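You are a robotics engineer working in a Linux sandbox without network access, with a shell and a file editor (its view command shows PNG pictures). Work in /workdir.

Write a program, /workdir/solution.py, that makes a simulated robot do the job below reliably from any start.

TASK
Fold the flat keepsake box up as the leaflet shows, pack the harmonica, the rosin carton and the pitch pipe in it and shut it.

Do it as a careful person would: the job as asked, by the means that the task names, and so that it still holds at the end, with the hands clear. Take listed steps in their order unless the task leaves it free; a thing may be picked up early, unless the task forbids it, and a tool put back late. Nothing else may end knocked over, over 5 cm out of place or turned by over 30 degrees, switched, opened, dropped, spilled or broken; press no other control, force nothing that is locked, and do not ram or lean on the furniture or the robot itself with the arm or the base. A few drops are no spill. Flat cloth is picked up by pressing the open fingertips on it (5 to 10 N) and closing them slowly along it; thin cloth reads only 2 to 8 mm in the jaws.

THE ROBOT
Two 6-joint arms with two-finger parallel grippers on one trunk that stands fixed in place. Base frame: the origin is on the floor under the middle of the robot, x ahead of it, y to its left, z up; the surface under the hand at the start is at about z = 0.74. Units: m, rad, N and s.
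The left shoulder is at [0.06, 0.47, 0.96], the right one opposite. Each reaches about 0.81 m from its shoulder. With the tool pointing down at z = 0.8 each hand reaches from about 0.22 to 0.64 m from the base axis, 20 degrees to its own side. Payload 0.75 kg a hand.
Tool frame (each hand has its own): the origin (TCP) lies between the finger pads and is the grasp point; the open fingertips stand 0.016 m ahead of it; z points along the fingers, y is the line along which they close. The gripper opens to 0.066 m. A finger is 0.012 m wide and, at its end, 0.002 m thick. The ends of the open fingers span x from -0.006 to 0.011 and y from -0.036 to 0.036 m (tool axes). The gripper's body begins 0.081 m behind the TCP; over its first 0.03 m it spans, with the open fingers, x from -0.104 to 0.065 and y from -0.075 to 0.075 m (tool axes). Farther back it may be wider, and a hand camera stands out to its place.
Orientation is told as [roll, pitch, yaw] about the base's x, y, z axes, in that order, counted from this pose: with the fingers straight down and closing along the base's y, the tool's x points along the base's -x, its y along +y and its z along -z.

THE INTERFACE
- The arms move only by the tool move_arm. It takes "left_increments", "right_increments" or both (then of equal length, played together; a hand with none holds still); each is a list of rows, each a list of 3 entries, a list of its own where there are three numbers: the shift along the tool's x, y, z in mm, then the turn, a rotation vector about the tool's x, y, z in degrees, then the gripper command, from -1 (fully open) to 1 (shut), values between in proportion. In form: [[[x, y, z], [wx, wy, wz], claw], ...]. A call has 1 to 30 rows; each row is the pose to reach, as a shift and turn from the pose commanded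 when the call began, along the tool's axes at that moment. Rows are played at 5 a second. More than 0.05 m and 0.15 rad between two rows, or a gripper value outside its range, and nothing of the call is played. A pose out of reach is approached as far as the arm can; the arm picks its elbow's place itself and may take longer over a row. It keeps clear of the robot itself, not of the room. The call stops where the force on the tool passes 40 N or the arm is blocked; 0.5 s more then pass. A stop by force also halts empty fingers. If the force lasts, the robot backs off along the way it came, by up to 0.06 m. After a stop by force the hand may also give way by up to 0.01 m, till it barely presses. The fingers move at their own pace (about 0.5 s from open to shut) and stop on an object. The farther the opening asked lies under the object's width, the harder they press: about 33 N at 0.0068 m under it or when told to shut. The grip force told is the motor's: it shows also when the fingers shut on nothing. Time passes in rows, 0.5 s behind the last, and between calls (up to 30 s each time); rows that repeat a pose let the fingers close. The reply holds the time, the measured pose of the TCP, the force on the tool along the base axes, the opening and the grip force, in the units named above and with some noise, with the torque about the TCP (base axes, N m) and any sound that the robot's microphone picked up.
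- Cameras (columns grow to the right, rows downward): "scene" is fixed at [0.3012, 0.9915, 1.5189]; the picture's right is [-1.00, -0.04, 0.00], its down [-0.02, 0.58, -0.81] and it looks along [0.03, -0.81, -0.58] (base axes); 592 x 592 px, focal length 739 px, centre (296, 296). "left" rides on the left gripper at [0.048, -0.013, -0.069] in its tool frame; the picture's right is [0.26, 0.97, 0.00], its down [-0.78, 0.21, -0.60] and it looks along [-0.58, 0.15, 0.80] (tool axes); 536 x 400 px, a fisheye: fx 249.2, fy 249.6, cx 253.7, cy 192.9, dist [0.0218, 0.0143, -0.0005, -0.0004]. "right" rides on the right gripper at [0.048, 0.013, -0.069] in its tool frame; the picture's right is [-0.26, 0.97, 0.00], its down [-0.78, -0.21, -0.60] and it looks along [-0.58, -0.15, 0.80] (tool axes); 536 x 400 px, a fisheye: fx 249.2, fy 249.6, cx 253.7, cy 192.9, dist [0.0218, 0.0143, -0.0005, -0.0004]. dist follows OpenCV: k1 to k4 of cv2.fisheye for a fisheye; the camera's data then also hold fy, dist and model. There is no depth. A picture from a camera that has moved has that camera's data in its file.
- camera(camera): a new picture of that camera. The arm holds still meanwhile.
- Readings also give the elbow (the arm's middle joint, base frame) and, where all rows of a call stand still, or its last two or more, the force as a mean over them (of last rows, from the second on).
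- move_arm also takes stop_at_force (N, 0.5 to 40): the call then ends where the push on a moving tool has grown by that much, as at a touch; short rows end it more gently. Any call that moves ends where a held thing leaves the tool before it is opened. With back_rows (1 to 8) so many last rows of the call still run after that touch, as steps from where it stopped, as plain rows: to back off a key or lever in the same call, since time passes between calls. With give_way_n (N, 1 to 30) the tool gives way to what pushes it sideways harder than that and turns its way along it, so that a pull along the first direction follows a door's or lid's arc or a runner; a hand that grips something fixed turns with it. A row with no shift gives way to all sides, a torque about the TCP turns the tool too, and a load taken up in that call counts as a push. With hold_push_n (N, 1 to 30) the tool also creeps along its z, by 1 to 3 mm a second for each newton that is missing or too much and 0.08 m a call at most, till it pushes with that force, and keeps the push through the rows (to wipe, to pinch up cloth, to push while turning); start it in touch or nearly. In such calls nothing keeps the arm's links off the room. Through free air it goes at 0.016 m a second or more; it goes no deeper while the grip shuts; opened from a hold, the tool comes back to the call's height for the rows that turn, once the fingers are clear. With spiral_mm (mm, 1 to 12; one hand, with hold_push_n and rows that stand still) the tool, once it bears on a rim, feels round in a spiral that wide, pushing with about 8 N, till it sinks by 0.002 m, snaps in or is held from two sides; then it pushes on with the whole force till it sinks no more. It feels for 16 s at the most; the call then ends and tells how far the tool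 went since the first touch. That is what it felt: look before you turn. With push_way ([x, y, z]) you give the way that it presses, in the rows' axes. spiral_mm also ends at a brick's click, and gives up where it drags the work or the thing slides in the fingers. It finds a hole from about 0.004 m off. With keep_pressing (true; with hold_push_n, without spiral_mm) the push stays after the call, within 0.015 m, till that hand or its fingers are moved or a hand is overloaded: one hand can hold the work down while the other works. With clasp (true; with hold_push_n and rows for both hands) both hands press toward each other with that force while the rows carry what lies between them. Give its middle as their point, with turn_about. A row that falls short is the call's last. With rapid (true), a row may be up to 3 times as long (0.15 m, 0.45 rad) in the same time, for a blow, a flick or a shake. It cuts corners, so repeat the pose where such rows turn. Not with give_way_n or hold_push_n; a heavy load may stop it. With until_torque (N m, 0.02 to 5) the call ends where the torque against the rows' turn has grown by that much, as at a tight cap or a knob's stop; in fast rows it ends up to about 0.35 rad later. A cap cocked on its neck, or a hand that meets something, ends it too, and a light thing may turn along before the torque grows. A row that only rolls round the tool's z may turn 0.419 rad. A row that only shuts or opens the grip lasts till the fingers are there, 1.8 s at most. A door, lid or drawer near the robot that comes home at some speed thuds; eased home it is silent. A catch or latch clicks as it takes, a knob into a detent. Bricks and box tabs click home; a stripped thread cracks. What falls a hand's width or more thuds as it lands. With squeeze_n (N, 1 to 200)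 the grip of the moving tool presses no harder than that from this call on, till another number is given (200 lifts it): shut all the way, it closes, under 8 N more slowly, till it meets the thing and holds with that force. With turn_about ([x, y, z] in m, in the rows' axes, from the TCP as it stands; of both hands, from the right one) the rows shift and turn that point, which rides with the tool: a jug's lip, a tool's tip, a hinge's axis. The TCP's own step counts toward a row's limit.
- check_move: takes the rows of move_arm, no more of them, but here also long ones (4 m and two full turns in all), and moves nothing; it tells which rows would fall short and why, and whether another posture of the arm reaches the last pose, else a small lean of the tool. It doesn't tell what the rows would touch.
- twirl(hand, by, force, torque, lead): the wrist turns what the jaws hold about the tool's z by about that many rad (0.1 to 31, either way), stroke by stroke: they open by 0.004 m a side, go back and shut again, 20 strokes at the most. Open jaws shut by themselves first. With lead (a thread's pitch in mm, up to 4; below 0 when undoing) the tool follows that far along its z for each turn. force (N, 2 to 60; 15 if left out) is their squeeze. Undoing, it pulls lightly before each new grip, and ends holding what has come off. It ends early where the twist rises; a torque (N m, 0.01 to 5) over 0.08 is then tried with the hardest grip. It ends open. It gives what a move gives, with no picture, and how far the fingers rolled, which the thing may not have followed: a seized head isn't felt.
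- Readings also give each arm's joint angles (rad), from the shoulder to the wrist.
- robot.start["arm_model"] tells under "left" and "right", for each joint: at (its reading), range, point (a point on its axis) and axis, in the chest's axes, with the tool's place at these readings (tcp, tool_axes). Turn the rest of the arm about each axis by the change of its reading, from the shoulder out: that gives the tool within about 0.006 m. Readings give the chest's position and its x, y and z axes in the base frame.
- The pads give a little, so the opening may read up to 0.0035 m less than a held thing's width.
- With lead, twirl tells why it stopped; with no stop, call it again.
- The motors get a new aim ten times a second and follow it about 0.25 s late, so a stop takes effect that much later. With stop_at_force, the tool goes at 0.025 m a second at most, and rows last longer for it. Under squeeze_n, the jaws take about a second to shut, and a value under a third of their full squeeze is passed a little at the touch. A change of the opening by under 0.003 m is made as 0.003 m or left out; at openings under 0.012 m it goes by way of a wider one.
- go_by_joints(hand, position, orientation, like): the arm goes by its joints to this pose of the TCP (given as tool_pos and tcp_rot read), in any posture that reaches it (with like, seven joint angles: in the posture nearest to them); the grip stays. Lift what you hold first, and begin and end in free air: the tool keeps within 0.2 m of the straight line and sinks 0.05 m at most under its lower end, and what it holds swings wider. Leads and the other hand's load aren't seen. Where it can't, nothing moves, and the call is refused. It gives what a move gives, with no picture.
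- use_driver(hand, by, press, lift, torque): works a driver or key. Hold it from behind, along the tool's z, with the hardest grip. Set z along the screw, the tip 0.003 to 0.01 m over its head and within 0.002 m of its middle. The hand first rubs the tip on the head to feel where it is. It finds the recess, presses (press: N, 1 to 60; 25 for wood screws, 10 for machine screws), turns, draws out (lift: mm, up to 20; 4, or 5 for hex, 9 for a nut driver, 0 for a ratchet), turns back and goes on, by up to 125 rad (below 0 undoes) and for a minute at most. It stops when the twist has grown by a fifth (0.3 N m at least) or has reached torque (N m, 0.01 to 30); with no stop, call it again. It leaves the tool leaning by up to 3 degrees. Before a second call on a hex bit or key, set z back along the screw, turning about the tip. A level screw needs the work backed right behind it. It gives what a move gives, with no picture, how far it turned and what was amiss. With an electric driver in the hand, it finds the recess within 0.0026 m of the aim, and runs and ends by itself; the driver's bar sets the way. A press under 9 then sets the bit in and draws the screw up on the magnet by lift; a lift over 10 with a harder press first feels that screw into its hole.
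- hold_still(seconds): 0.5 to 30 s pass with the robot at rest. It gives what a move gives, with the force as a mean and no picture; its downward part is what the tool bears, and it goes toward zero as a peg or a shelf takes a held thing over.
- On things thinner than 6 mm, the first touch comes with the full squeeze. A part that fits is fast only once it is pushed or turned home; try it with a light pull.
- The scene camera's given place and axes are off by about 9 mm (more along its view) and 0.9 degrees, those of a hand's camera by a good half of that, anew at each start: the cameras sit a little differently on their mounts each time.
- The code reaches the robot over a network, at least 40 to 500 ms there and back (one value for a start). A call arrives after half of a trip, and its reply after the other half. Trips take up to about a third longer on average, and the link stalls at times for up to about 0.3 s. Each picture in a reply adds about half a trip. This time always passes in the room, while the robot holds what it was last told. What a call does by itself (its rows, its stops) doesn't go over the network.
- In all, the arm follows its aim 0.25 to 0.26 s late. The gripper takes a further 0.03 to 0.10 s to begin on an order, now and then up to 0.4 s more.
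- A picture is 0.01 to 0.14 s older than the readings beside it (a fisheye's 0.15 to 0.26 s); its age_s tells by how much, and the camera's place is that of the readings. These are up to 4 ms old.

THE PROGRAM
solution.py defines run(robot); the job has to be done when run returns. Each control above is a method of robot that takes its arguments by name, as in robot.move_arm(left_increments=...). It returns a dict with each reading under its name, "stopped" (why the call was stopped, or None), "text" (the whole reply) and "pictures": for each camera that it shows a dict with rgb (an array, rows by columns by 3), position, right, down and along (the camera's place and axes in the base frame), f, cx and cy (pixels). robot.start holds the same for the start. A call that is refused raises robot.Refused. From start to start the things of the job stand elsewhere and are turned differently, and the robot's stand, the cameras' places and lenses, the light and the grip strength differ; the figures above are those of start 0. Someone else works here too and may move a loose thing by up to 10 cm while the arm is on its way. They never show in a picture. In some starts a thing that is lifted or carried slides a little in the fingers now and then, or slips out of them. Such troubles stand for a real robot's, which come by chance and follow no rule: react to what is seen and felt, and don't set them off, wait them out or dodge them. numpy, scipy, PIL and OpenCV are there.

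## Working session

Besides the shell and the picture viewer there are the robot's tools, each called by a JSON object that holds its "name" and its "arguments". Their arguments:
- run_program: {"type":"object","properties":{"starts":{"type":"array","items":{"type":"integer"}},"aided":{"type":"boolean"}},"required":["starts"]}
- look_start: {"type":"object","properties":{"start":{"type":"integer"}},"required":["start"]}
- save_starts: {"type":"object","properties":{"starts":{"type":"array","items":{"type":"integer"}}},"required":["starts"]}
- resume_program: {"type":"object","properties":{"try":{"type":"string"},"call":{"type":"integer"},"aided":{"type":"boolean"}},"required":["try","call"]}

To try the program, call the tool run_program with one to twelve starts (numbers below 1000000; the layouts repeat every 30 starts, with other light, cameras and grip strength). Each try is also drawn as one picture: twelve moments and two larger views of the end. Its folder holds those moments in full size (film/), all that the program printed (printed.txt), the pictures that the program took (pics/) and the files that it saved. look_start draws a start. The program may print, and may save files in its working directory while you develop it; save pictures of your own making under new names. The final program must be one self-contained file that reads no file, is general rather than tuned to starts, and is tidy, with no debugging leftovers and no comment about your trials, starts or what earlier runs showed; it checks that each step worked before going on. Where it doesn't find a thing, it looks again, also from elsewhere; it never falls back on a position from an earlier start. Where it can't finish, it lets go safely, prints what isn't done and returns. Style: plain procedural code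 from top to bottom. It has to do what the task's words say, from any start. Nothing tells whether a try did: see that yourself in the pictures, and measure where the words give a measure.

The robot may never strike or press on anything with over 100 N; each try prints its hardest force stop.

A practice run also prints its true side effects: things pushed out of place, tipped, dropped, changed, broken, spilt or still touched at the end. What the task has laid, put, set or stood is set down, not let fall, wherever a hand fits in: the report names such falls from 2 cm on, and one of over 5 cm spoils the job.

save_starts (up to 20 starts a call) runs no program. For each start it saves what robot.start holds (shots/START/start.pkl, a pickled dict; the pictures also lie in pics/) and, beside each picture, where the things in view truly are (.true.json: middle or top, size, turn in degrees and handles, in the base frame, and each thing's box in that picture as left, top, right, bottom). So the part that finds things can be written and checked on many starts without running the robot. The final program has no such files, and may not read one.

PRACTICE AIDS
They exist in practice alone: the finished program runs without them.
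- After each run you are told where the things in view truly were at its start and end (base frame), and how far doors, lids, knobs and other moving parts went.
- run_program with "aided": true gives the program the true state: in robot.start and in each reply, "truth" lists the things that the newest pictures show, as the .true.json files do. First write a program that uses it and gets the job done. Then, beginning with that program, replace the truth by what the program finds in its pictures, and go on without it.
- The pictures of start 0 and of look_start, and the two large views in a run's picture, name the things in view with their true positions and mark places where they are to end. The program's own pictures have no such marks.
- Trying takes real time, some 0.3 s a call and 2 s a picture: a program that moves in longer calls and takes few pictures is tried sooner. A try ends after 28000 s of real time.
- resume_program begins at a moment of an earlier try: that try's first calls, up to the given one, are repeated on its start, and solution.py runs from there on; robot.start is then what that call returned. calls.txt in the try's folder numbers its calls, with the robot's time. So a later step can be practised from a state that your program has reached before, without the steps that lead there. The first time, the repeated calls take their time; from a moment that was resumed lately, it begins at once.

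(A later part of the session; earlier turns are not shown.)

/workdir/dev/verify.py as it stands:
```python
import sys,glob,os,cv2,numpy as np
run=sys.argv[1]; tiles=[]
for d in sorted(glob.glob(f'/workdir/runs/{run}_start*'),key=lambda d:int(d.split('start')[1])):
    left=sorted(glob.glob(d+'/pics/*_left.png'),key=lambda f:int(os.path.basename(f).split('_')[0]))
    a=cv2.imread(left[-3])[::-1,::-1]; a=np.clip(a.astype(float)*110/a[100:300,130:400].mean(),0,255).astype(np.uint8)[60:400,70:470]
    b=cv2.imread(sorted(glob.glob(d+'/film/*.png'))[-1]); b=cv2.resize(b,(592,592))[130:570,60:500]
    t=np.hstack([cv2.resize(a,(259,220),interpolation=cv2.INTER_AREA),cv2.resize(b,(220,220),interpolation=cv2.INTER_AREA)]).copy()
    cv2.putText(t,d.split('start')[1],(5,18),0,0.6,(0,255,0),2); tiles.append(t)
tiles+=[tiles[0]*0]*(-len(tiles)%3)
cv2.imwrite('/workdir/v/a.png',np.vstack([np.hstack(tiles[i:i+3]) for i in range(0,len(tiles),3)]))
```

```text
truly, at the start (base frame, m): flat keepsake box middle [0.434, -0.08, 0.741], turned 170.0 degrees; harmonica middle [0.365, 0.217, 0.749], turned 173.0 degrees; flat keepsake box inside top [0.433, -0.082, 0.743], turned 170.0 degrees; rosin carton middle [0.356, 0.15, 0.749], turned 72.0 degrees; pitch pipe middle [0.264, 0.14, 0.748], turned 149.0 degrees; flat keepsake box right side middle [0.318, -0.061, 0.741], turned to 0.0 degrees (shut 90.0, open 0.0); flat keepsake box inner wall middle [0.464, 0.097, 0.741], turned to 0.0 degrees (shut 90.0, open 0.0); flat keepsake box right back ear middle [0.298, -0.181, 0.741], turned to 0.0 degrees (shut 90.0, open 0.0); flat keepsake box wall top middle [0.459, 0.069, 0.741], turned to -0.0 degrees (shut 90.0, open 0.0); flat keepsake box back wall middle [0.413, -0.201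, 0.741], turned to -0.0 degrees (shut 90.0, open 0.0); flat keepsake box right front ear middle [0.339, 0.06, 0.741], turned to -0.0 degrees (shut 90.0, open 0.0); flat keepsake box front wall middle [0.454, 0.04, 0.741], turned to -0.0 degrees (shut 90.0, open 0.0); flat keepsake box left side middle [0.549, -0.1, 0.741], turned to 0.0 degrees (shut 90.0, open 0.0); flat keepsake box right lid wing middle [0.287, -0.302, 0.741], turned to 0.0 degrees (shut 90.0, open 0.0); flat keepsake box left front ear middle [0.57, 0.02, 0.741], turned to -0.0 degrees (shut 90.0, open 0.0); flat keepsake box left back ear middle [0.528, -0.22, 0.741], turned to 0.0 degrees (shut 90.0, open 0.0)
truly, at the end (base frame, m): flat keepsake box middle [0.357, -0.036, 0.741], turned -165.0 degrees; flat keepsake box inside top [0.358, -0.038, 0.743], turned -165.0 degrees; flat keepsake box wall top middle [0.333, 0.054, 0.793], turned to 90.1 degrees (shut 90.0, open 0.0); flat keepsake box front wall middle [0.332, 0.057, 0.767], turned to 89.4 degrees (shut 90.0, open 0.0); flat keepsake box inner wall middle [0.334, 0.05, 0.767], turned to 89.1 degrees (shut 90.0, open 0.0); flat keepsake box lid flap middle [0.334, 0.047, 0.769], turned to 90.4 degrees (shut 90.0, open 0.0); flat keepsake box right back ear middle [0.319, -0.139, 0.767], turned to 97.1 degrees (shut 90.0, open 0.0); flat keepsake box back wall middle [0.382, -0.129, 0.767], turned to 90.7 degrees (shut 90.0, open 0.0); flat keepsake box lid middle [0.358, -0.04, 0.792], turned to 89.9 degrees (shut 90.0, open 0.0); flat keepsake box left lid wing middle [0.442, -0.014, 0.771], turned to 87.9 degrees (shut 90.0, open 0.0); flat keepsake box left side middle [0.446, -0.012, 0.767], turned to 89.3 degrees (shut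 90.0, open 0.0); flat keepsake box right lid wing middle [0.273, -0.06, 0.771], turned to 87.9 degrees (shut 90.0, open 0.0); flat keepsake box right side middle [0.269, -0.06, 0.767], turned to 89.3 degrees (shut 90.0, open 0.0); box leaflet middle [0.677, -0.269, 0.873], turned -90.0 degrees
truly, parts that move: flat keepsake box right side turns from 90 (shut) to 0 (open) degrees: 0 at the start, 0 to 150.3 on the way, 89.3 at the end; flat keepsake box inner wall turns from 90 (shut) to 0 (open) degrees: 0 at the start, 0 to 122.8 on the way, 89.1 at the end; flat keepsake box right back ear turns from 90 (shut) to 0 (open) degrees: 0 at the start, -52.9 to 172 on the way, 97.1 at the end; flat keepsake box wall top turns from 90 (shut) to 0 (open) degrees: -0 at the start, -0.1 to 91 on the way, 90.1 at the end; flat keepsake box back wall turns from 90 (shut) to 0 (open) degrees: -0 at the start, -1.5 to 90.7 on the way, 90.7 at the end; flat keepsake box right front ear turns from 90 (shut) to 0 (open) degrees: -0 at the start, -52.9 to 104.3 on the way, 89.6 at the end; flat keepsake box front wall turns from 90 (shut) to 0 (open) degrees: -0 at the start, -1 to 91.5 on the way, 89.4 at the end; flat keepsake box left side turns from 90 (shut) to 0 (open) degrees: 0 at the start, 0 to 151.9 on the way, 89.3 at the end
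The box is folded, packed and shut.

start 218: the program ran to its end; ended at 2415 s after 1165 calls; force stops 4, the hardest at 40 N; side effects: none; picture: runs/094_start218/film.png
truly, at the start (base frame, m): flat keepsake box middle [0.348, -0.067, 0.741], turned 166.0 degrees; harmonica middle [0.542, 0.268, 0.749], turned -168.0 degrees; flat keepsake box inside top [0.347, -0.068, 0.743], turned 166.0 degrees; rosin carton middle [0.538, 0.151, 0.749], turned -22.0 degrees; pitch pipe middle [0.418, 0.234, 0.748], turned 100.0 degrees; flat keepsake box back wall middle [0.317, -0.185, 0.741], turned to -0.0 degrees (shut 90.0, open 0.0); flat keepsake box left side middle [0.461, -0.096, 0.741], turned to 0.0 degrees (shut 90.0, open 0.0); flat keepsake box right side middle [0.234, -0.038, 0.741], turned to 0.0 degrees (shut 90.0, open 0.0); flat keepsake box front wall middle [0.378, 0.052, 0.741], turned to -0.0 degrees (shut 90.0, open 0.0); flat keepsake box left back ear middle [0.431, -0.214, 0.741], turned to 0.0 degrees (shut 90.0, open 0.0); flat keepsake box right back ear middle [0.204, -0.156, 0.741], turned to 0.0 degrees (shut 90.0, open 0.0); flat keepsake box wall top middle [0.385, 0.08, 0.741], turned to -0.0 degrees (shut 90.0, open 0.0); flat keepsake box left front ear middle [0.492, 0.023, 0.741], turned to -0.0 degrees (shut 90.0, open 0.0); flat keepsake box right front ear middle [0.265, 0.081, 0.741], turned to -0.0 degrees (shut 90.0, open 0.0); flat keepsake box inner wall middle [0.392, 0.107, 0.741], turned to 0.0 degrees (shut 90.0, open 0.0); flat keepsake box lid middle [0.288, -0.298, 0.741], turned to 0.0 degrees (shut 90.0, open 0.0)
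truly, at the end (base frame, m): flat keepsake box middle [0.363, -0.044, 0.741], turned -165.0 degrees; flat keepsake box inside top [0.363, -0.046, 0.743], turned -165.0 degrees; flat keepsake box wall top middle [0.339, 0.046, 0.793], turned to 89.6 degrees (shut 90.0, open 0.0); flat keepsake box front wall middle [0.338, 0.049, 0.767], turned to 89.4 degrees (shut 90.0, open 0.0); flat keepsake box inner wall middle [0.34, 0.042, 0.767], turned to 89.6 degrees (shut 90.0, open 0.0); flat keepsake box lid flap middle [0.341, 0.04, 0.77], turned to 90.7 degrees (shut 90.0, open 0.0); flat keepsake box right back ear middle [0.323, -0.145, 0.767], turned to 102.5 degrees (shut 90.0, open 0.0); flat keepsake box back wall middle [0.388, -0.137, 0.767], turned to 90.7 degrees (shut 90.0, open 0.0); flat keepsake box lid middle [0.364, -0.048, 0.792], turned to 89.6 degrees (shut 90.0, open 0.0); flat keepsake box left lid wing middle [0.448, -0.023, 0.772], turned to 87.8 degrees (shut 90.0, open 0.0); flat keepsake box left side middle [0.452, -0.021, 0.767], turned to 89.3 degrees (shut 90.0, open 0.0); flat keepsake box right lid wing middle [0.278, -0.068, 0.772], turned to 87.8 degrees (shut 90.0, open 0.0); flat keepsake box right side middle [0.274, -0.068, 0.767], turned to 89.3 degrees (shut 90.0, open 0.0)
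truly, parts that move: flat keepsake box back wall turns from 90 (shut) to 0 (open) degrees: -0 at the start, -1.6 to 90.7 on the way, 90.7 at the end; flat keepsake box left side turns from 90 (shut) to 0 (open) degrees: 0 at the start, 0 to 157.6 on the way, 89.3 at the end; flat keepsake box right side turns from 90 (shut) to 0 (open) degrees: 0 at the start, 0 to 152.6 on the way, 89.3 at the end; flat keepsake box front wall turns from 90 (shut) to 0 (open) degrees: -0 at the start, -0.8 to 90.6 on the way, 89.4 at the end; flat keepsake box left back ear turns from 90 (shut) to 0 (open) degrees: 0 at the start, -67.2 to 172 on the way, 97.2 at the end; flat keepsake box right back ear turns from 90 (shut) to 0 (open) degrees: 0 at the start, -57 to 172 on the way, 102.5 at the end; flat keepsake box wall top turns from 90 (shut) to 0 (open) degrees: -0 at the start, -0.1 to 90.4 on the way, 89.6 at the end; flat keepsake box left front ear turns from 90 (shut) to 0 (open) degrees: -0 at the start, -67.3 to 104.2 on the way, 89.6 at the end
The box is folded, packed and shut.

start 219: the program ran to its end; ended at 2339 s after 1239 calls; force stops 6, the hardest at 43 N; side effects: none; picture: runs/094_start219/film.png
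truly, at the start (base frame, m): flat keepsake box middle [0.266, -0.166, 0.741], turned -176.0 degrees; harmonica middle [0.488, 0.268, 0.749], turned -59.0 degrees; flat keepsake box inside top [0.266, -0.167, 0.743], turned -176.0 degrees; rosin carton middle [0.448, 0.147, 0.749], turned 127.0 degrees; pitch pipe middle [0.295, 0.222, 0.748], turned 163.0 degrees; flat keepsake box left front ear middle [0.374, -0.035, 0.741], turned to -0.0 degrees (shut 90.0, open 0.0); flat keepsake box left side middle [0.383, -0.158, 0.741], turned to 0.0 degrees (shut 90.0, open 0.0); flat keepsake box front wall middle [0.257, -0.044, 0.741], turned to -0.0 degrees (shut 90.0, open 0.0); flat keepsake box wall top middle [0.255, -0.015, 0.741], turned to -0.0 degrees (shut 90.0, open 0.0); flat keepsake box inner wall middle [0.253, 0.013, 0.741], turned to 0.0 degrees (shut 90.0, open 0.0); box leaflet middle [0.609, -0.117, 0.873], turned -89.0 degrees; flat keepsake box left back ear middle [0.391, -0.279, 0.741], turned to 0.0 degrees (shut 90.0, open 0.0); flat keepsake box right side middle [0.149, -0.174, 0.741], turned to 0.0 degrees (shut 90.0, open 0.0); flat keepsake box back wall middle [0.274, -0.288, 0.741], turned to -0.0 degrees (shut 90.0, open 0.0); flat keepsake box right back ear middle [0.157, -0.295, 0.741], turned to 0.0 degrees (shut 90.0, open 0.0); flat keepsake box left lid wing middle [0.389, -0.4, 0.741], turned to 0.0 degrees (shut 90.0, open 0.0)
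truly, at the end (base frame, m): flat keepsake box middle [0.356, -0.041, 0.741], turned -168.0 degrees; flat keepsake box inside top [0.356, -0.043, 0.743], turned -168.0 degrees; flat keepsake box wall top middle [0.336, 0.051, 0.792], turned to 91.8 degrees (shut 90.0, open 0.0); flat keepsake box front wall middle [0.335, 0.054, 0.767], turned to 89.4 degrees (shut 90.0, open 0.0); flat keepsake box inner wall middle [0.337, 0.047, 0.767], turned to 87.4 degrees (shut 90.0, open 0.0); flat keepsake box lid flap middle [0.337, 0.044, 0.769], turned to 90.5 degrees (shut 90.0, open 0.0); flat keepsake box right back ear middle [0.312, -0.14, 0.767], turned to 101.4 degrees (shut 90.0, open 0.0); flat keepsake box back wall middle [0.376, -0.135, 0.767], turned to 90.6 degrees (shut 90.0, open 0.0); flat keepsake box lid middle [0.357, -0.045, 0.791], turned to 90.1 degrees (shut 90.0, open 0.0); flat keepsake box left lid wing middle [0.442, -0.023, 0.771], turned to 87.9 degrees (shut 90.0, open 0.0); flat keepsake box left side middle [0.446, -0.021, 0.767], turned to 89.5 degrees (shut 90.0, open 0.0); flat keepsake box right lid wing middle [0.27, -0.061, 0.771], turned to 87.9 degrees (shut 90.0, open 0.0); flat keepsake box right side middle [0.266, -0.06, 0.767], turned to 89.4 degrees (shut 90.0, open 0.0)
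truly, parts that move: flat keepsake box left front ear turns from 90 (shut) to 0 (open) degrees: -0 at the start, -78.9 to 105.8 on the way, 89.6 at the end; flat keepsake box left side turns from 90 (shut) to 0 (open) degrees: 0 at the start, 0 to 162.1 on the way, 89.5 at the end; flat keepsake box front wall turns from 90 (shut) to 0 (open) degrees: -0 at the start, -2.2 to 90.6 on the way, 89.4 at the end; flat keepsake box wall top turns from 90 (shut) to 0 (open) degrees: -0 at the start, -0.1 to 93.1 on the way, 91.8 at the end; flat keepsake box inner wall turns from 90 (shut) to 0 (open) degrees: 0 at the start, 0 to 123.3 on the way, 87.4 at the end; flat keepsake box left back ear turns from 90 (shut) to 0 (open) degrees: 0 at the start, -78.9 to 172 on the way, 95.7 at the end; flat keepsake box right side turns from 90 (shut) to 0 (open) degrees: 0 at the start, 0 to 155.3 on the way, 89.4 at the end; flat keepsake box back wall turns from 90 (shut) to 0 (open) degrees: -0 at the start, -1.4 to 90.7 on the way, 90.6 at the end
The box is folded, packed and shut.

start 220: the program ran to its end; ended at 2122 s after 1131 calls; force stops 0; side effects: none; picture: runs/094_start220/film.png
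truly, at the start (base frame, m): flat keepsake box middle [0.458, 0.008, 0.741], turned 176.0 degrees; harmonica middle [0.444, 0.322, 0.749], turned 102.0 degrees; flat keepsake box inside top [0.458, 0.007, 0.743], turned 176.0 degrees; rosin carton middle [0.363, 0.372, 0.749], turned 84.0 degrees; pitch pipe middle [0.283, 0.211, 0.748], turned -172.0 degrees; flat keepsake box right side middle [0.341, 0.017, 0.741], turned to 0.0 degrees (shut 90.0, open 0.0); flat keepsake box right front ear middle [0.351, 0.139, 0.741], turned to -0.0 degrees (shut 90.0, open 0.0); flat keepsake box right back ear middle [0.332, -0.104, 0.741], turned to 0.0 degrees (shut 90.0, open 0.0); flat keepsake box front wall middle [0.467, 0.13, 0.741], turned to -0.0 degrees (shut 90.0, open 0.0); flat keepsake box back wall middle [0.449, -0.113, 0.741], turned to -0.0 degrees (shut 90.0, open 0.0); flat keepsake box wall top middle [0.47, 0.159, 0.741], turned to -0.0 degrees (shut 90.0, open 0.0); flat keepsake box inner wall middle [0.472, 0.188, 0.741], turned to 0.0 degrees (shut 90.0, open 0.0); flat keepsake box right lid wing middle [0.333, -0.226, 0.741], turned to 0.0 degrees (shut 90.0, open 0.0); flat keepsake box left side middle [0.575, 0.0, 0.741], turned to 0.0 degrees (shut 90.0, open 0.0); flat keepsake box lid middle [0.44, -0.23, 0.741], turned to 0.0 degrees (shut 90.0, open 0.0); flat keepsake box left front ear middle [0.584, 0.122, 0.741], turned to -0.0 degrees (shut 90.0, open 0.0)
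truly, at the end (base frame, m): flat keepsake box middle [0.361, -0.047, 0.741], turned -166.0 degrees; flat keepsake box inside top [0.361, -0.049, 0.743], turned -166.0 degrees; flat keepsake box wall top middle [0.339, 0.044, 0.793], turned to 89.8 degrees (shut 90.0, open 0.0); flat keepsake box front wall middle [0.338, 0.047, 0.767], turned to 89.4 degrees (shut 90.0, open 0.0); flat keepsake box inner wall middle [0.34, 0.04, 0.767], turned to 89.4 degrees (shut 90.0, open 0.0); flat keepsake box lid flap middle [0.341, 0.037, 0.769], turned to 90.2 degrees (shut 90.0, open 0.0); flat keepsake box right back ear middle [0.321, -0.15, 0.767], turned to 95.5 degrees (shut 90.0, open 0.0); flat keepsake box back wall middle [0.384, -0.141, 0.767], turned to 90.6 degrees (shut 90.0, open 0.0); flat keepsake box lid middle [0.362, -0.051, 0.791], turned to 90.1 degrees (shut 90.0, open 0.0); flat keepsake box right lid wing middle [0.276, -0.069, 0.771], turned to 87.9 degrees (shut 90.0, open 0.0); flat keepsake box left lid wing middle [0.447, -0.027, 0.771], turned to 87.9 degrees (shut 90.0, open 0.0); flat keepsake box left side middle [0.45, -0.025, 0.767], turned to 89.3 degrees (shut 90.0, open 0.0); flat keepsake box right side middle [0.272, -0.069, 0.767], turned to 89.3 degrees (shut 90.0, open 0.0)
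truly, parts that move: flat keepsake box right side turns from 90 (shut) to 0 (open) degrees: 0 at the start, 0 to 153.7 on the way, 89.3 at the end; flat keepsake box right front ear turns from 90 (shut) to 0 (open) degrees: -0 at the start, -56.1 to 103 on the way, 89.6 at the end; flat keepsake box right back ear turns from 90 (shut) to 0 (open) degrees: 0 at the start, -56 to 172 on the way, 95.5 at the end; flat keepsake box front wall turns from 90 (shut) to 0 (open) degrees: -0 at the start, -0.6 to 90.6 on the way, 89.4 at the end; flat keepsake box back wall turns from 90 (shut) to 0 (open) degrees: -0 at the start, -1.3 to 90.7 on the way, 90.6 at the end; flat keepsake box wall top turns from 90 (shut) to 0 (open) degrees: -0 at the start, -0.1 to 90.9 on the way, 89.8 at the end; flat keepsake box inner wall turns from 90 (shut) to 0 (open) degrees: 0 at the start, 0 to 122.7 on the way, 89.4 at the end; flat keepsake box right lid wing turns from 90 (shut) to 0 (open) degrees: 0 at the start, 0 to 106.9 on the way, 87.9 at the end
The box is folded, packed and shut.
```

```bash
cd /workdir; r=runs/094_start212; ls $r; tail -22 $r/calls.txt | cut -c1-200; ls $r/pics | tail -8; cat $r/pics/$(ls $r/pics | grep json | tail -1) | head -c 1500; python3 dev/verify.py 094
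```

```text
calls.txt
film
film.png
pics
printed.txt
solution.py
1170 2047.7 s move_arm
1171 2049.1 s move_arm
1172 2051.1 s move_arm
1173 2052.4 s move_arm
1174 2053.8 s move_arm
1175 2056.0 s move_arm
1176 2057.2 s move_arm
1177 2058.5 s move_arm
1178 2060.3 s move_arm
1179 2062.0 s move_arm
1180 2063.2 s move_arm
1181 2064.4 s move_arm
1182 2065.6 s move_arm
1183 2066.8 s move_arm
1184 2068.7 s move_arm
1185 2070.3 s move_arm
1186 2071.5 s move_arm
1187 2073.0 s move_arm
1188 2074.3 s move_arm
1189 2075.6 s move_arm
1190 2077.4 s move_arm
1191 2079.0 s move_arm
946_right.json
946_right.png
949_right.json
949_right.png
976_right.json
976_right.png
979_right.json
979_right.png
{"position": [0.465, -0.3269, 1.0714], "right": [0.1926, 0.9811, 0.0199], "down": [0.9809, -0.1919, -0.0317], "along": [-0.0272, 0.0256, -0.9993], "f": 249.2, "cx": 253.7, "cy": 192.9, "fy": 249.6, "dist": [0.0218, 0.0143, -0.0005, -0.0004], "model": "fisheye", "age_s": 0.204}
```

View /workdir/runs/094_start212/film.png

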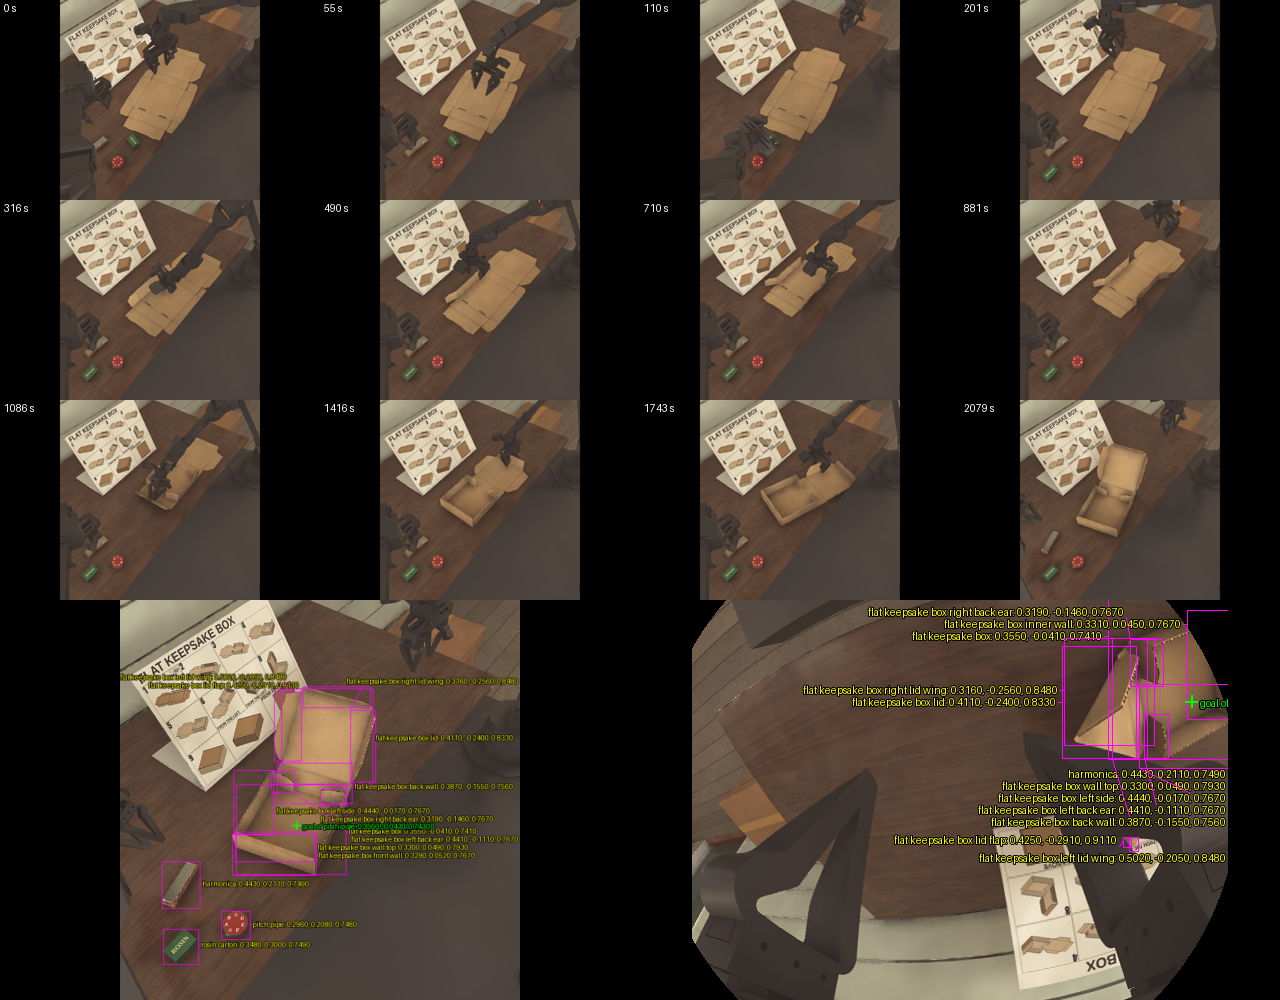

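```bash
cd /workdir; cmp solution.py dev/clean12.py && echo same; ls; python3 dev/verify.py 094 | tail -20
```

```text
same
__pycache__
dev
pics
runs
shots
solution.py
src
start0
v
```

View /workdir/v/a.png

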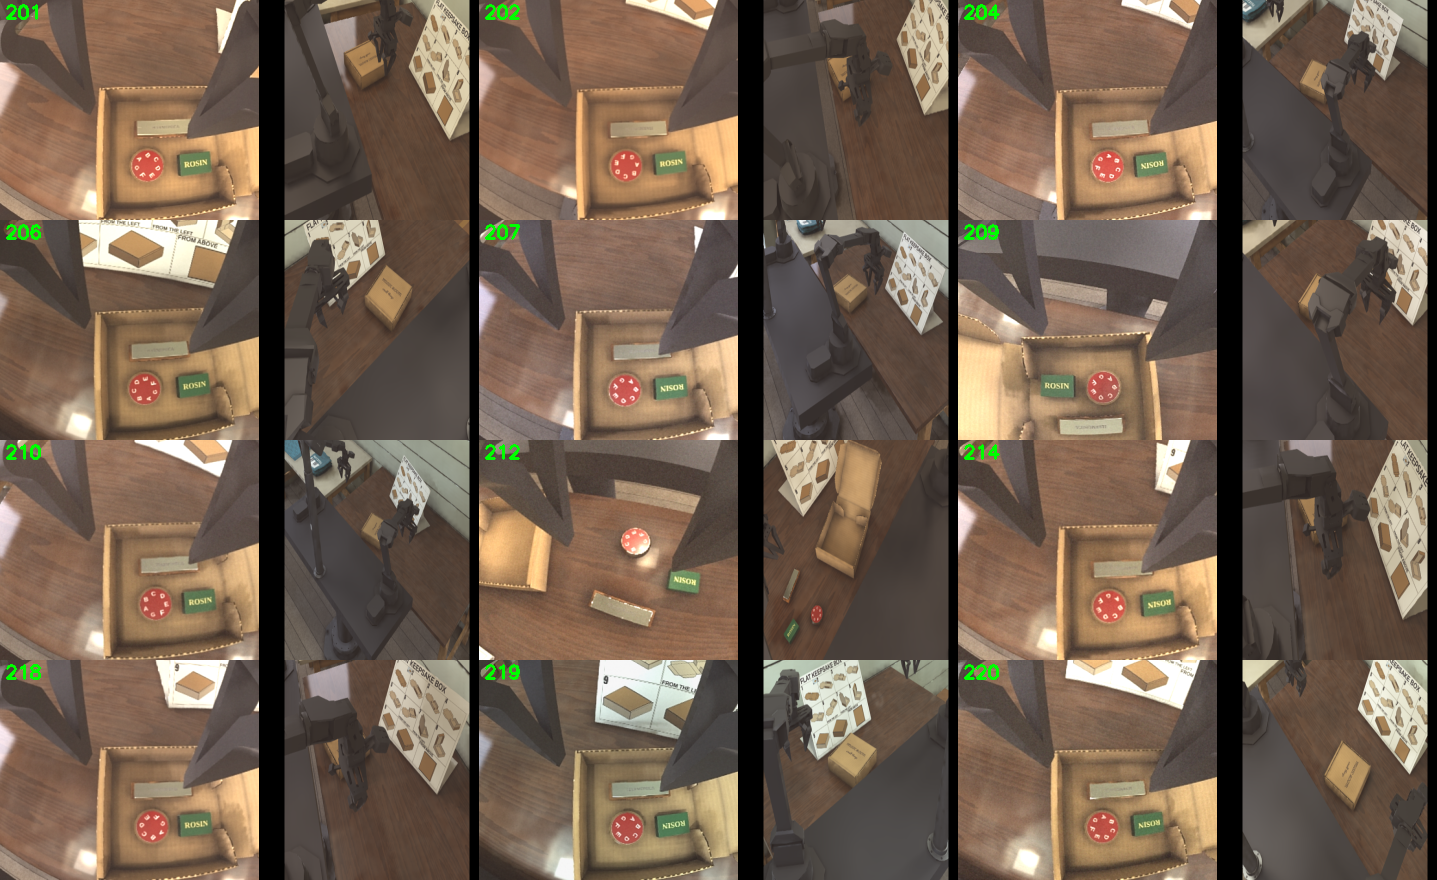

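```bash
cd /workdir; cat src/1core.py
```

```text
"""Fold the keepsake box, pack the harmonica, the rosin carton and the pitch pipe, and shut it.

Box frame: u runs across the box away from the robot, v toward its front wall, z up from the table.
Lengths are in m, forces in N, joint angles in rad and all other angles in degrees.
"""
import re

import cv2
import numpy as np
from scipy.ndimage import map_coordinates
from scipy.spatial.transform import Rotation

TABLE = 0.74
CARD = 0.003
EX, EY, UP = np.eye(3)
ZERO = np.zeros(3)
HANDS = ('left', 'right')
FINGERS_DOWN = np.diag([-1.0, 1.0, -1.0])
OPEN = 0.066
TIP = np.array([0.0037, 0, 0.016])      # between the fingertips, in tool axes
WRIST = 0.2                             # from the wrist to the TCP
REACH = 0.588                           # from the shoulder to the wrist
JOINTS = [0, 1, 3, 4, 5, 6]
FRICTION = np.array([2.0, 12.6, 7.0, 3.0, 3.5, 3.5]) / 1000     # how far a joint trails its aim
SAG = np.array([0, 35, 18, 40, 10, 0]) / 1000                   # per m of lever under gravity
STIFFNESS = np.array([86, 340, 290, 22, 75, 20.0])              # N m / rad

NOW = {}        # the robot and its newest reply
ARM = {}        # per hand: kinematics, calibration and last command
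BOX = {}        # 'pose' (x, y, turn) and 'folds' (angle of each panel)


# ---------------------------------------------------------------- geometry

def sin(degrees):
    return np.sin(np.radians(degrees))


def cos(degrees):
    return np.cos(np.radians(degrees))


def norm(vector):
    return np.linalg.norm(vector)


def unit(vector):
    return vector / np.linalg.norm(vector, axis=-1, keepdims=True)


def matrix(rotvec):
    return cv2.Rodrigues(np.array(rotvec, float))[0]


def rotvec(R):
    return Rotation.from_matrix(R).as_rotvec()


def rot(axis, degrees):
    return matrix(unit(axis) * np.radians(degrees))


def down(closing):
    """The tool pointing straight down, its fingers closing along a level direction."""
    return np.array([np.cross(closing, -UP), closing, -UP]).T


def between(a, b, share):
    return a[0] + (b[0] - a[0]) * share, matrix(rotvec(b[1] @ a[1].T) * share) @ a[1]


def steps(a, b, step, turn):
    """How many rows of at most that step and turn lead from one pose to another."""
    return int(max(norm(b[0] - a[0]) / step, norm(rotvec(b[1] @ a[1].T)) / turn)) + 1


def adjust(residuals, x, spread, scale, rounds=2):
    """Robust least squares with a prior of that spread round zero; gives x and its uncertainty."""
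    for _ in range(rounds):
        r = residuals(x)
        J = np.array([residuals(x + 1e-4 * step) - r for step in np.diag(spread)]).T / 1e-4
        weight = 0.25 / (scale ** 2 + r ** 2)
        covariance = np.linalg.inv(J.T @ (J * weight[:, None]) + np.eye(len(x)))
        x = x - spread * (covariance @ (J.T @ (weight * r) + x / spread))
    return x, spread * np.sqrt(np.diag(covariance))


# ---------------------------------------------------------------- the arms

def forward(hand, q):
    """TCP position, tool axes and Jacobian at these joint angles."""
    arm = ARM[hand]
    R, shift, axes, points = np.eye(3), ZERO, [], []
    for axis, point, angle in zip(arm['axes'], arm['points'], q - arm['at']):
        axes.append(R @ axis)
        points.append(R @ point + shift)
        turn = matrix(axis * angle)
        shift, R = shift + R @ (point - turn @ point), R @ turn
    p = R @ arm['tcp'] + shift
    return p, R @ arm['tool'], np.vstack([np.cross(axes, p - points).T, np.transpose(axes)])


def inverse(hand, p, R, q):
    """Joint angles near q for a pose, and whether the arm can take them."""
    for _ in range(40):
        here, axes, J = forward(hand, q)
        error = np.r_[p - here, rotvec(R @ axes.T)]
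        if abs(error).max() < 1e-5:
            break
        step = np.linalg.solve(J.T @ J + 1e-6 * np.eye(6), J.T @ error)
        q = q + step * min(1, 0.3 / abs(step).max())
    low, high = ARM[hand]['range'].T
    return q, abs(error).max() < 1e-4 and (q > low + 0.03).all() and (q < high - 0.03).all() and q[2] > 0.4


def posture(hand, p, R):
    """Joint angles with the wrist unflipped for a true TCP pose, or None."""
    arm = ARM[hand]
    to_wrist, at_rest = p - WRIST * R[:, 2] - arm['shoulder'], arm['tcp'] - arm['shoulder']
    if norm(to_wrist) > REACH + 0.008:
        return None
    swing = arm['at'][0] + np.arctan2(at_rest[1], at_rest[0]) - np.arctan2(to_wrist[1], to_wrist[0])
    for roll in (0, 2, -2):
        q = inverse(hand, p - arm['base'], R, np.array([swing, 0.5, 1.3, 0, 1.3, roll]))[0]
        q[5] = (q[5] + np.pi) % (2 * np.pi) - np.pi
        q, good = inverse(hand, p - arm['base'], R, q)
        if good and q[4] > 0.1 and abs(q[3]) < 2:
            return q
    return None


def clear_of_trunk(p, R):
    corners = [(x, y, z) for x, side, z in ((0.028, 0.075, -0.1), (-0.028, 0.075, -0.1), (-0.104, 0.024, -0.12),
                                            (0.065, 0.03, -0.08), (0, 0.03, -0.25)) for y in (side, -side)]
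    return (p[0] + corners @ R[0]).min() > 0.18


def reachable(hand, poses):
    """Whether the fingertips can go through these poses one after the other."""
    arm = ARM[hand]
    poses = [(pose[0] - pose[1] @ TIP, pose[1]) for pose in poses]
    q = posture(hand, *poses[0])
    for p, R in poses:
        if q is None or not clear_of_trunk(p, R) or norm(p - WRIST * R[:, 2] - arm['shoulder']) > REACH + 0.008:
            return False
        q, good = inverse(hand, p - arm['base'], R, q)
        if not good or abs(q[5] - arm['offsets'][5]) > 2.95:
            return False
    return True


def read_pose(hand):
    reply = NOW['reply']
    turn = Rotation.from_euler('xyz', reply[hand + '_tcp_rot']).as_matrix()
    return np.array(reply[hand + '_tool_pos'], float), turn @ FINGERS_DOWN


def true_pose(hand):
    arm = ARM[hand]
    p, R, _ = forward(hand, arm['q'] + arm['offsets'])
    return p + arm['base'], R


def finger(side, opening):
    """The tip of one finger, in tool axes."""
    return TIP + EY * side * opening / 2


def where(hand, tip=TIP):
    p, R = true_pose(hand)
    return p + R @ tip


def width(hand):
    return NOW['reply'][hand + '_grip_width']


def force(hand):
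    return np.array(NOW['reply'][hand + '_ft_force'])


def set_up(robot):
    NOW.update(robot=robot, reply=robot.start, clicked=False)
    chest = np.array(robot.start['chest position'])
    for hand in HANDS:
        model = robot.start['arm_model'][hand]
        picture = robot.start['pictures'][hand]
        p, R = read_pose(hand)
        points = np.array(model['point'])[JOINTS] + chest
        arm = ARM[hand] = dict(
            at=np.array(model['at'])[JOINTS], range=np.array(model['range'])[JOINTS], points=points,
            axes=unit(np.array(model['axis'])[JOINTS]), shoulder=points[1], tcp=model['tcp'] + chest,
            tool=Rotation.from_matrix(np.transpose(model['tool_axes'])).as_matrix(),
            offsets=np.zeros(6), base=ZERO, bias=np.zeros(6), lag=np.zeros(6), strain=np.zeros(6),
            command=(p + 0.007 * UP, FINGERS_DOWN), opening=OPEN, carrying=False,
            mount=(R.T @ (picture['position'] - p),
                   R.T @ np.c_[picture['right'], picture['down'], picture['along']]))
        arm['q'] = arm['wanted'] = inverse(hand, p, R, arm['at'])[0]
        arm['aim'] = true_pose(hand)


# ---------------------------------------------------------------- moving

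def row(point, R, opening, push=ZERO, tip=TIP):
    """One step of a move: that tip at that point, pushing with that force."""
    return point - R @ tip, R, opening, push, tip


def commands(hand, rows):
    """The poses to command so that the soft joints bring the tool where the rows want it."""
    arm = ARM[hand]
    q, lag, result = arm['wanted'], arm['lag'], []
    for p, R, opening, push, tip in rows:
        goal, good = inverse(hand, p - arm['base'], R, q + arm['offsets'])
        if not good:
            raise RuntimeError(f'the {hand} hand cannot reach {np.round(p, 3)}')
        goal = goal - arm['offsets']
        lag, q = np.clip(lag + (goal - q) / 0.0007, -1, 1), goal
        J = forward(hand, q)[2]
        strain = (J[:3].T @ push + J[3:].T @ np.cross(R @ tip, push)) / STIFFNESS
        lag, arm['strain'] = np.clip(lag + (strain - arm['strain']) / 0.002, -1, 1), strain
        if push[2] < 0:     # in touch, the lead given against friction would add to the push
            extra = np.linalg.solve(J.T, STIFFNESS * lag * FRICTION)[2] * min(1, -push[2] / 10)
            strain = strain - (J[2] + np.cross(R @ tip, UP) @ J[3:]) * extra / STIFFNESS
        pose = forward(hand, q + strain + lag * FRICTION + SAG * J[2] + arm['bias'])[:2]
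        result.append(pose + (dict(opening=opening, wanted=q, lag=lag, aim=(p, R)),))
    return result


def subdivide(plans):
    """Split the commands of both hands alike where a step is too long for one row."""
    last = {hand: ARM[hand]['command'] for hand in plans}
    result = {hand: [] for hand in plans}
    for i in range(max(map(len, plans.values()))):
        goal = {hand: plan[min(i, len(plan) - 1)] for hand, plan in plans.items()}
        count = max(steps(last[hand], goal[hand], 0.045, 0.14) for hand in plans)
        for hand in plans:
            result[hand] += [between(last[hand], goal[hand], (k + 1) / count) + goal[hand][2:] for k in range(count)]
        last = goal
    return result


def send(plans, **options):
    """Play the first 30 commands of each plan and note the joint angles that come of it."""
    increments = {}
    for hand, plan in plans.items():
        p0, R0 = ARM[hand]['command']
        increments[hand + '_increments'] = [
            [(R0.T @ (p - p0) * 1000).tolist(), np.degrees(rotvec(R0.T @ R)).tolist(),
             float(np.clip(1 - 2 * state['opening'] / OPEN, -1, 1))] for p, R, state in plan[:30]]
    reply = NOW['reply'] = NOW['robot'].move_arm(**increments, **options)
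    for hand in HANDS:
        ARM[hand]['q'] = inverse(hand, *read_pose(hand), np.array(reply[hand + '_joint angles'])[JOINTS])[0]
    NOW['clicked'] |= 'click' in reply['text']
    return reply


def slacken(hand):
    ARM[hand].update(command=read_pose(hand), wanted=ARM[hand]['q'], aim=true_pose(hand))


def recover(moving, why):
    """A stop lets both arms go slack; one that was holding the box down takes that up again."""
    holding = {hand: dict(ARM[hand]) for hand in HANDS
               if hand not in moving and ARM[hand]['strain'].any() and f'{hand} hand' not in why}
    for hand in HANDS:
        slacken(hand)
    for hand, before in holding.items():
        plan = [between(ARM[hand]['command'], before['command'], k / 4) + (before,) for k in (1, 2, 3, 4)]
        if send(subdivide({hand: plan}))['stopped']:
            recover(HANDS, why)
        else:
            ARM[hand].update(before, q=ARM[hand]['q'])


def play(moves, free=False, **options):
    """Play the rows of one or both hands; False if a force stopped them.

    After a move through free air, what is left of the error corrects later commands.
    """
    plans, hindered = {hand: commands(hand, rows) for hand, rows in moves.items()}, 0
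    while all(plans.values()):
        plans = subdivide(plans)
        reply = send(plans, **options)
        short = re.search(r'out of reach.*?row (\d+)', reply['text'])
        done, hindered = (int(short.group(1)), hindered + 1) if short else (30, hindered)
        for hand, plan in plans.items():
            arm = ARM[hand]
            p, R, state = plan[:done][-1]
            arm.update(state, command=(p, R))
            if f'{hand} hand out of reach' in reply['text']:
                slacken(hand)
                arm['command'] = commands(hand, [arm['aim'] + (0, ZERO, TIP)])[0][:2]
        if reply['stopped']:
            recover(plans, reply['stopped'])
            if 'held thing' not in reply['stopped'] or any(ARM[hand]['carrying'] for hand in plans):
                return False
            done = max(1, int(re.search(r'row (\d+)', reply['stopped']).group(1)) - 1)
        if hindered > 12:
            raise RuntimeError('the robot is in its own way')
        plans = {hand: plan[done:] for hand, plan in plans.items()}
    if free:
        for hand in moves:
            arm = ARM[hand]
            arm['bias'] = arm['bias'] + 0.8 * np.where(abs(arm['lag']) > 0.99, arm['wanted'] - arm['q'], 0)
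            arm['wanted'] = arm['q']
    return True


def path(hand, poses, step=0.025, tip=TIP, push=ZERO):
    """Rows along straight lines through poses (point, axes, opening); None keeps what was."""
    arm = ARM[hand]
    here, opening, rows = (arm['aim'][0] + arm['aim'][1] @ tip, arm['aim'][1]), arm['opening'], []
    for point, R, asked in poses:
        goal = np.array(point, float), here[1] if R is None else R
        opening = opening if asked is None else asked
        count = steps(here, goal, step, 0.1)
        rows += [row(*between(here, goal, (k + 1) / count), opening, push, tip) for k in range(count)]
        here = goal
    return rows


def go(hand, point, R=None, opening=None, step=0.025, tip=TIP, free=False):
    return play({hand: path(hand, [(point, R, opening)], step, tip)}, free)


def stay(hand, opening=None, count=2, push=ZERO, free=False, **options):
    arm = ARM[hand]
    opening = arm['opening'] if opening is None else opening
    return play({hand: [arm['aim'] + (opening, push, TIP)] * count}, free, **options)


def arrive(hand, point, R=None, opening=None, step=0.025, tip=TIP):
    """Go to a pose in free air and take out what is left of the error."""
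    return go(hand, point, R, opening, step, tip, True) and stay(hand, free=True)


def relax(hand):
    """Stop pushing: aim where the hand is."""
    ARM[hand].update(aim=true_pose(hand), wanted=ARM[hand]['q'], lag=np.zeros(6), strain=np.zeros(6))
    return stay(hand, count=3)


def press(hand, newtons):
    arm = ARM[hand]
    return play({hand: [arm['aim'] + (arm['opening'], -UP * newtons * k / 4, TIP) for k in (1, 2, 3, 4)]})


def bear(hand, rows, target=27, **options):
    """Play rows while pressing down, and steer that press toward the target; True once it is near."""
    arm = ARM[hand]
    rows = [(p, R, opening, push - UP * arm['press'], tip) for p, R, opening, push, tip in rows]
    if play({hand: rows}, **options):
        change = np.clip(0.7 * min(target - force(hand)[2], 34 - norm(force(hand))), -7, 7)
    else:
        change, arm['overloaded'] = -5, True
    arm['press'] = np.clip(arm['press'] + change, 5, 50)
    return abs(target - force(hand)[2]) < 4


def within_reach(hand, step):
    """The same row, drawn level toward the shoulder as far as the arm's length asks."""
    p, R = step[:2]
    to_wrist = p - WRIST * R[:, 2] - ARM[hand]['shoulder']
    level = to_wrist * [1, 1, 0]
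    excess = norm(level) - np.sqrt(max(REACH ** 2 - to_wrist[2] ** 2, 0.01))
    return (p - unit(level) * max(excess, 0),) + step[1:]


def lift(hand, height, opening=None):
    """Leave a touch gently and rise by that much."""
    start = where(hand)
    rows = path(hand, [(start + 0.008 * UP, None, opening)], 0.003)
    rows += [within_reach(hand, row(start + z * UP, *rows[-1][1:3]))
             for z in np.linspace(0.008, height, int(height / 0.025) + 2)[1:]]
    return play({hand: rows})


def travel(hand, point, R, opening=None, tip=TIP, clear=0.09):
    """Rise to a clear height over the table, swing over by the joints and come down to a pose."""
    arm = ARM[hand]
    opening = arm['opening'] if opening is None else opening
    here, point = where(hand, tip), np.array(point, float)
    floor = TABLE + clear
    rows = path(hand, [(np.r_[here[:2], max(here[2], floor)], None, None)], tip=tip)
    rows = [within_reach(hand, step) for step in rows]
    top = np.r_[point[:2], max(point[2], floor)]
    first = inverse(hand, rows[-1][0] - arm['base'], rows[-1][1], arm['wanted'] + arm['offsets'])[0]
    last = posture(hand, *within_reach(hand, row(top, R, opening, tip=tip))[:2])
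    if last is None:
        raise RuntimeError(f'the {hand} hand cannot get over {np.round(point, 3)}')
    count = int(abs((last - first) * [1.5, 1.5, 1.5, 1, 1, 1]).max() / 0.12) + 1
    for k in range(count):
        p, axes, _ = forward(hand, first + (last - first) * (k + 1) / count)
        p = p + arm['base']
        p[2] = max(p[2], floor - (axes @ tip)[2])
        while k < count - 1 and not clear_of_trunk(p, axes):
            p[0] += 0.004
        rows.append(within_reach(hand, (p, axes, opening, ZERO, tip)))
    count = int((top[2] - point[2]) / 0.025) + 1
    rows += [within_reach(hand, row(top + (point - top) * (k + 1) / count, R, opening, tip=tip)) for k in range(count)]
    if not play({hand: rows}, True) and not arm['carrying']:
        raise RuntimeError(f'the {hand} hand met something on its way')


def park(hand, clear=0.2):
    side = 1 if hand == 'left' else -1
    travel(hand, [0.3, 0.3 * side if side > 0 else -0.42, TABLE + max(clear, 0.24)], FINGERS_DOWN, OPEN, clear=clear)
```

```bash
cd /workdir; ls runs/094*212* | head; cat runs/094*212*/printed.txt; tail -32 runs/094*212*/calls.txt | cut -c1-260
```

```text
calls.txt
film
film.png
pics
printed.txt
solution.py
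Trouble in packing the three things: the left hand cannot reach [0.454 0.231 0.973].
The left hand could not be parked: the left hand cannot reach [0.455 0.23  0.969].
Trouble in packing the three things: the left hand cannot reach [0.454 0.23  0.973].
The left hand could not be parked: the left hand cannot reach [0.455 0.23  0.965].
Trouble in packing the three things: the left hand cannot reach [0.453 0.231 0.973].
The left hand could not be parked: the left hand cannot reach [0.455 0.23  0.967].
Not done: packing the three things, shutting the lid.
1160 2026.7 s move_arm
1161 2030.5 s move_arm
1162 2031.5 s move_arm
1163 2031.7 s camera
1164 2037.7 s move_arm
1165 2038.5 s move_arm
1166 2039.5 s move_arm
1167 2041.0 s move_arm
1168 2043.8 s move_arm
1169 2046.3 s move_arm
1170 2047.7 s move_arm
1171 2049.1 s move_arm
1172 2051.1 s move_arm
1173 2052.4 s move_arm
1174 2053.8 s move_arm
1175 2056.0 s move_arm
1176 2057.2 s move_arm
1177 2058.5 s move_arm
1178 2060.3 s move_arm
1179 2062.0 s move_arm
1180 2063.2 s move_arm
1181 2064.4 s move_arm
1182 2065.6 s move_arm
1183 2066.8 s move_arm
1184 2068.7 s move_arm
1185 2070.3 s move_arm
1186 2071.5 s move_arm
1187 2073.0 s move_arm
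1188 2074.3 s move_arm
1189 2075.6 s move_arm
1190 2077.4 s move_arm
1191 2079.0 s move_arm
```

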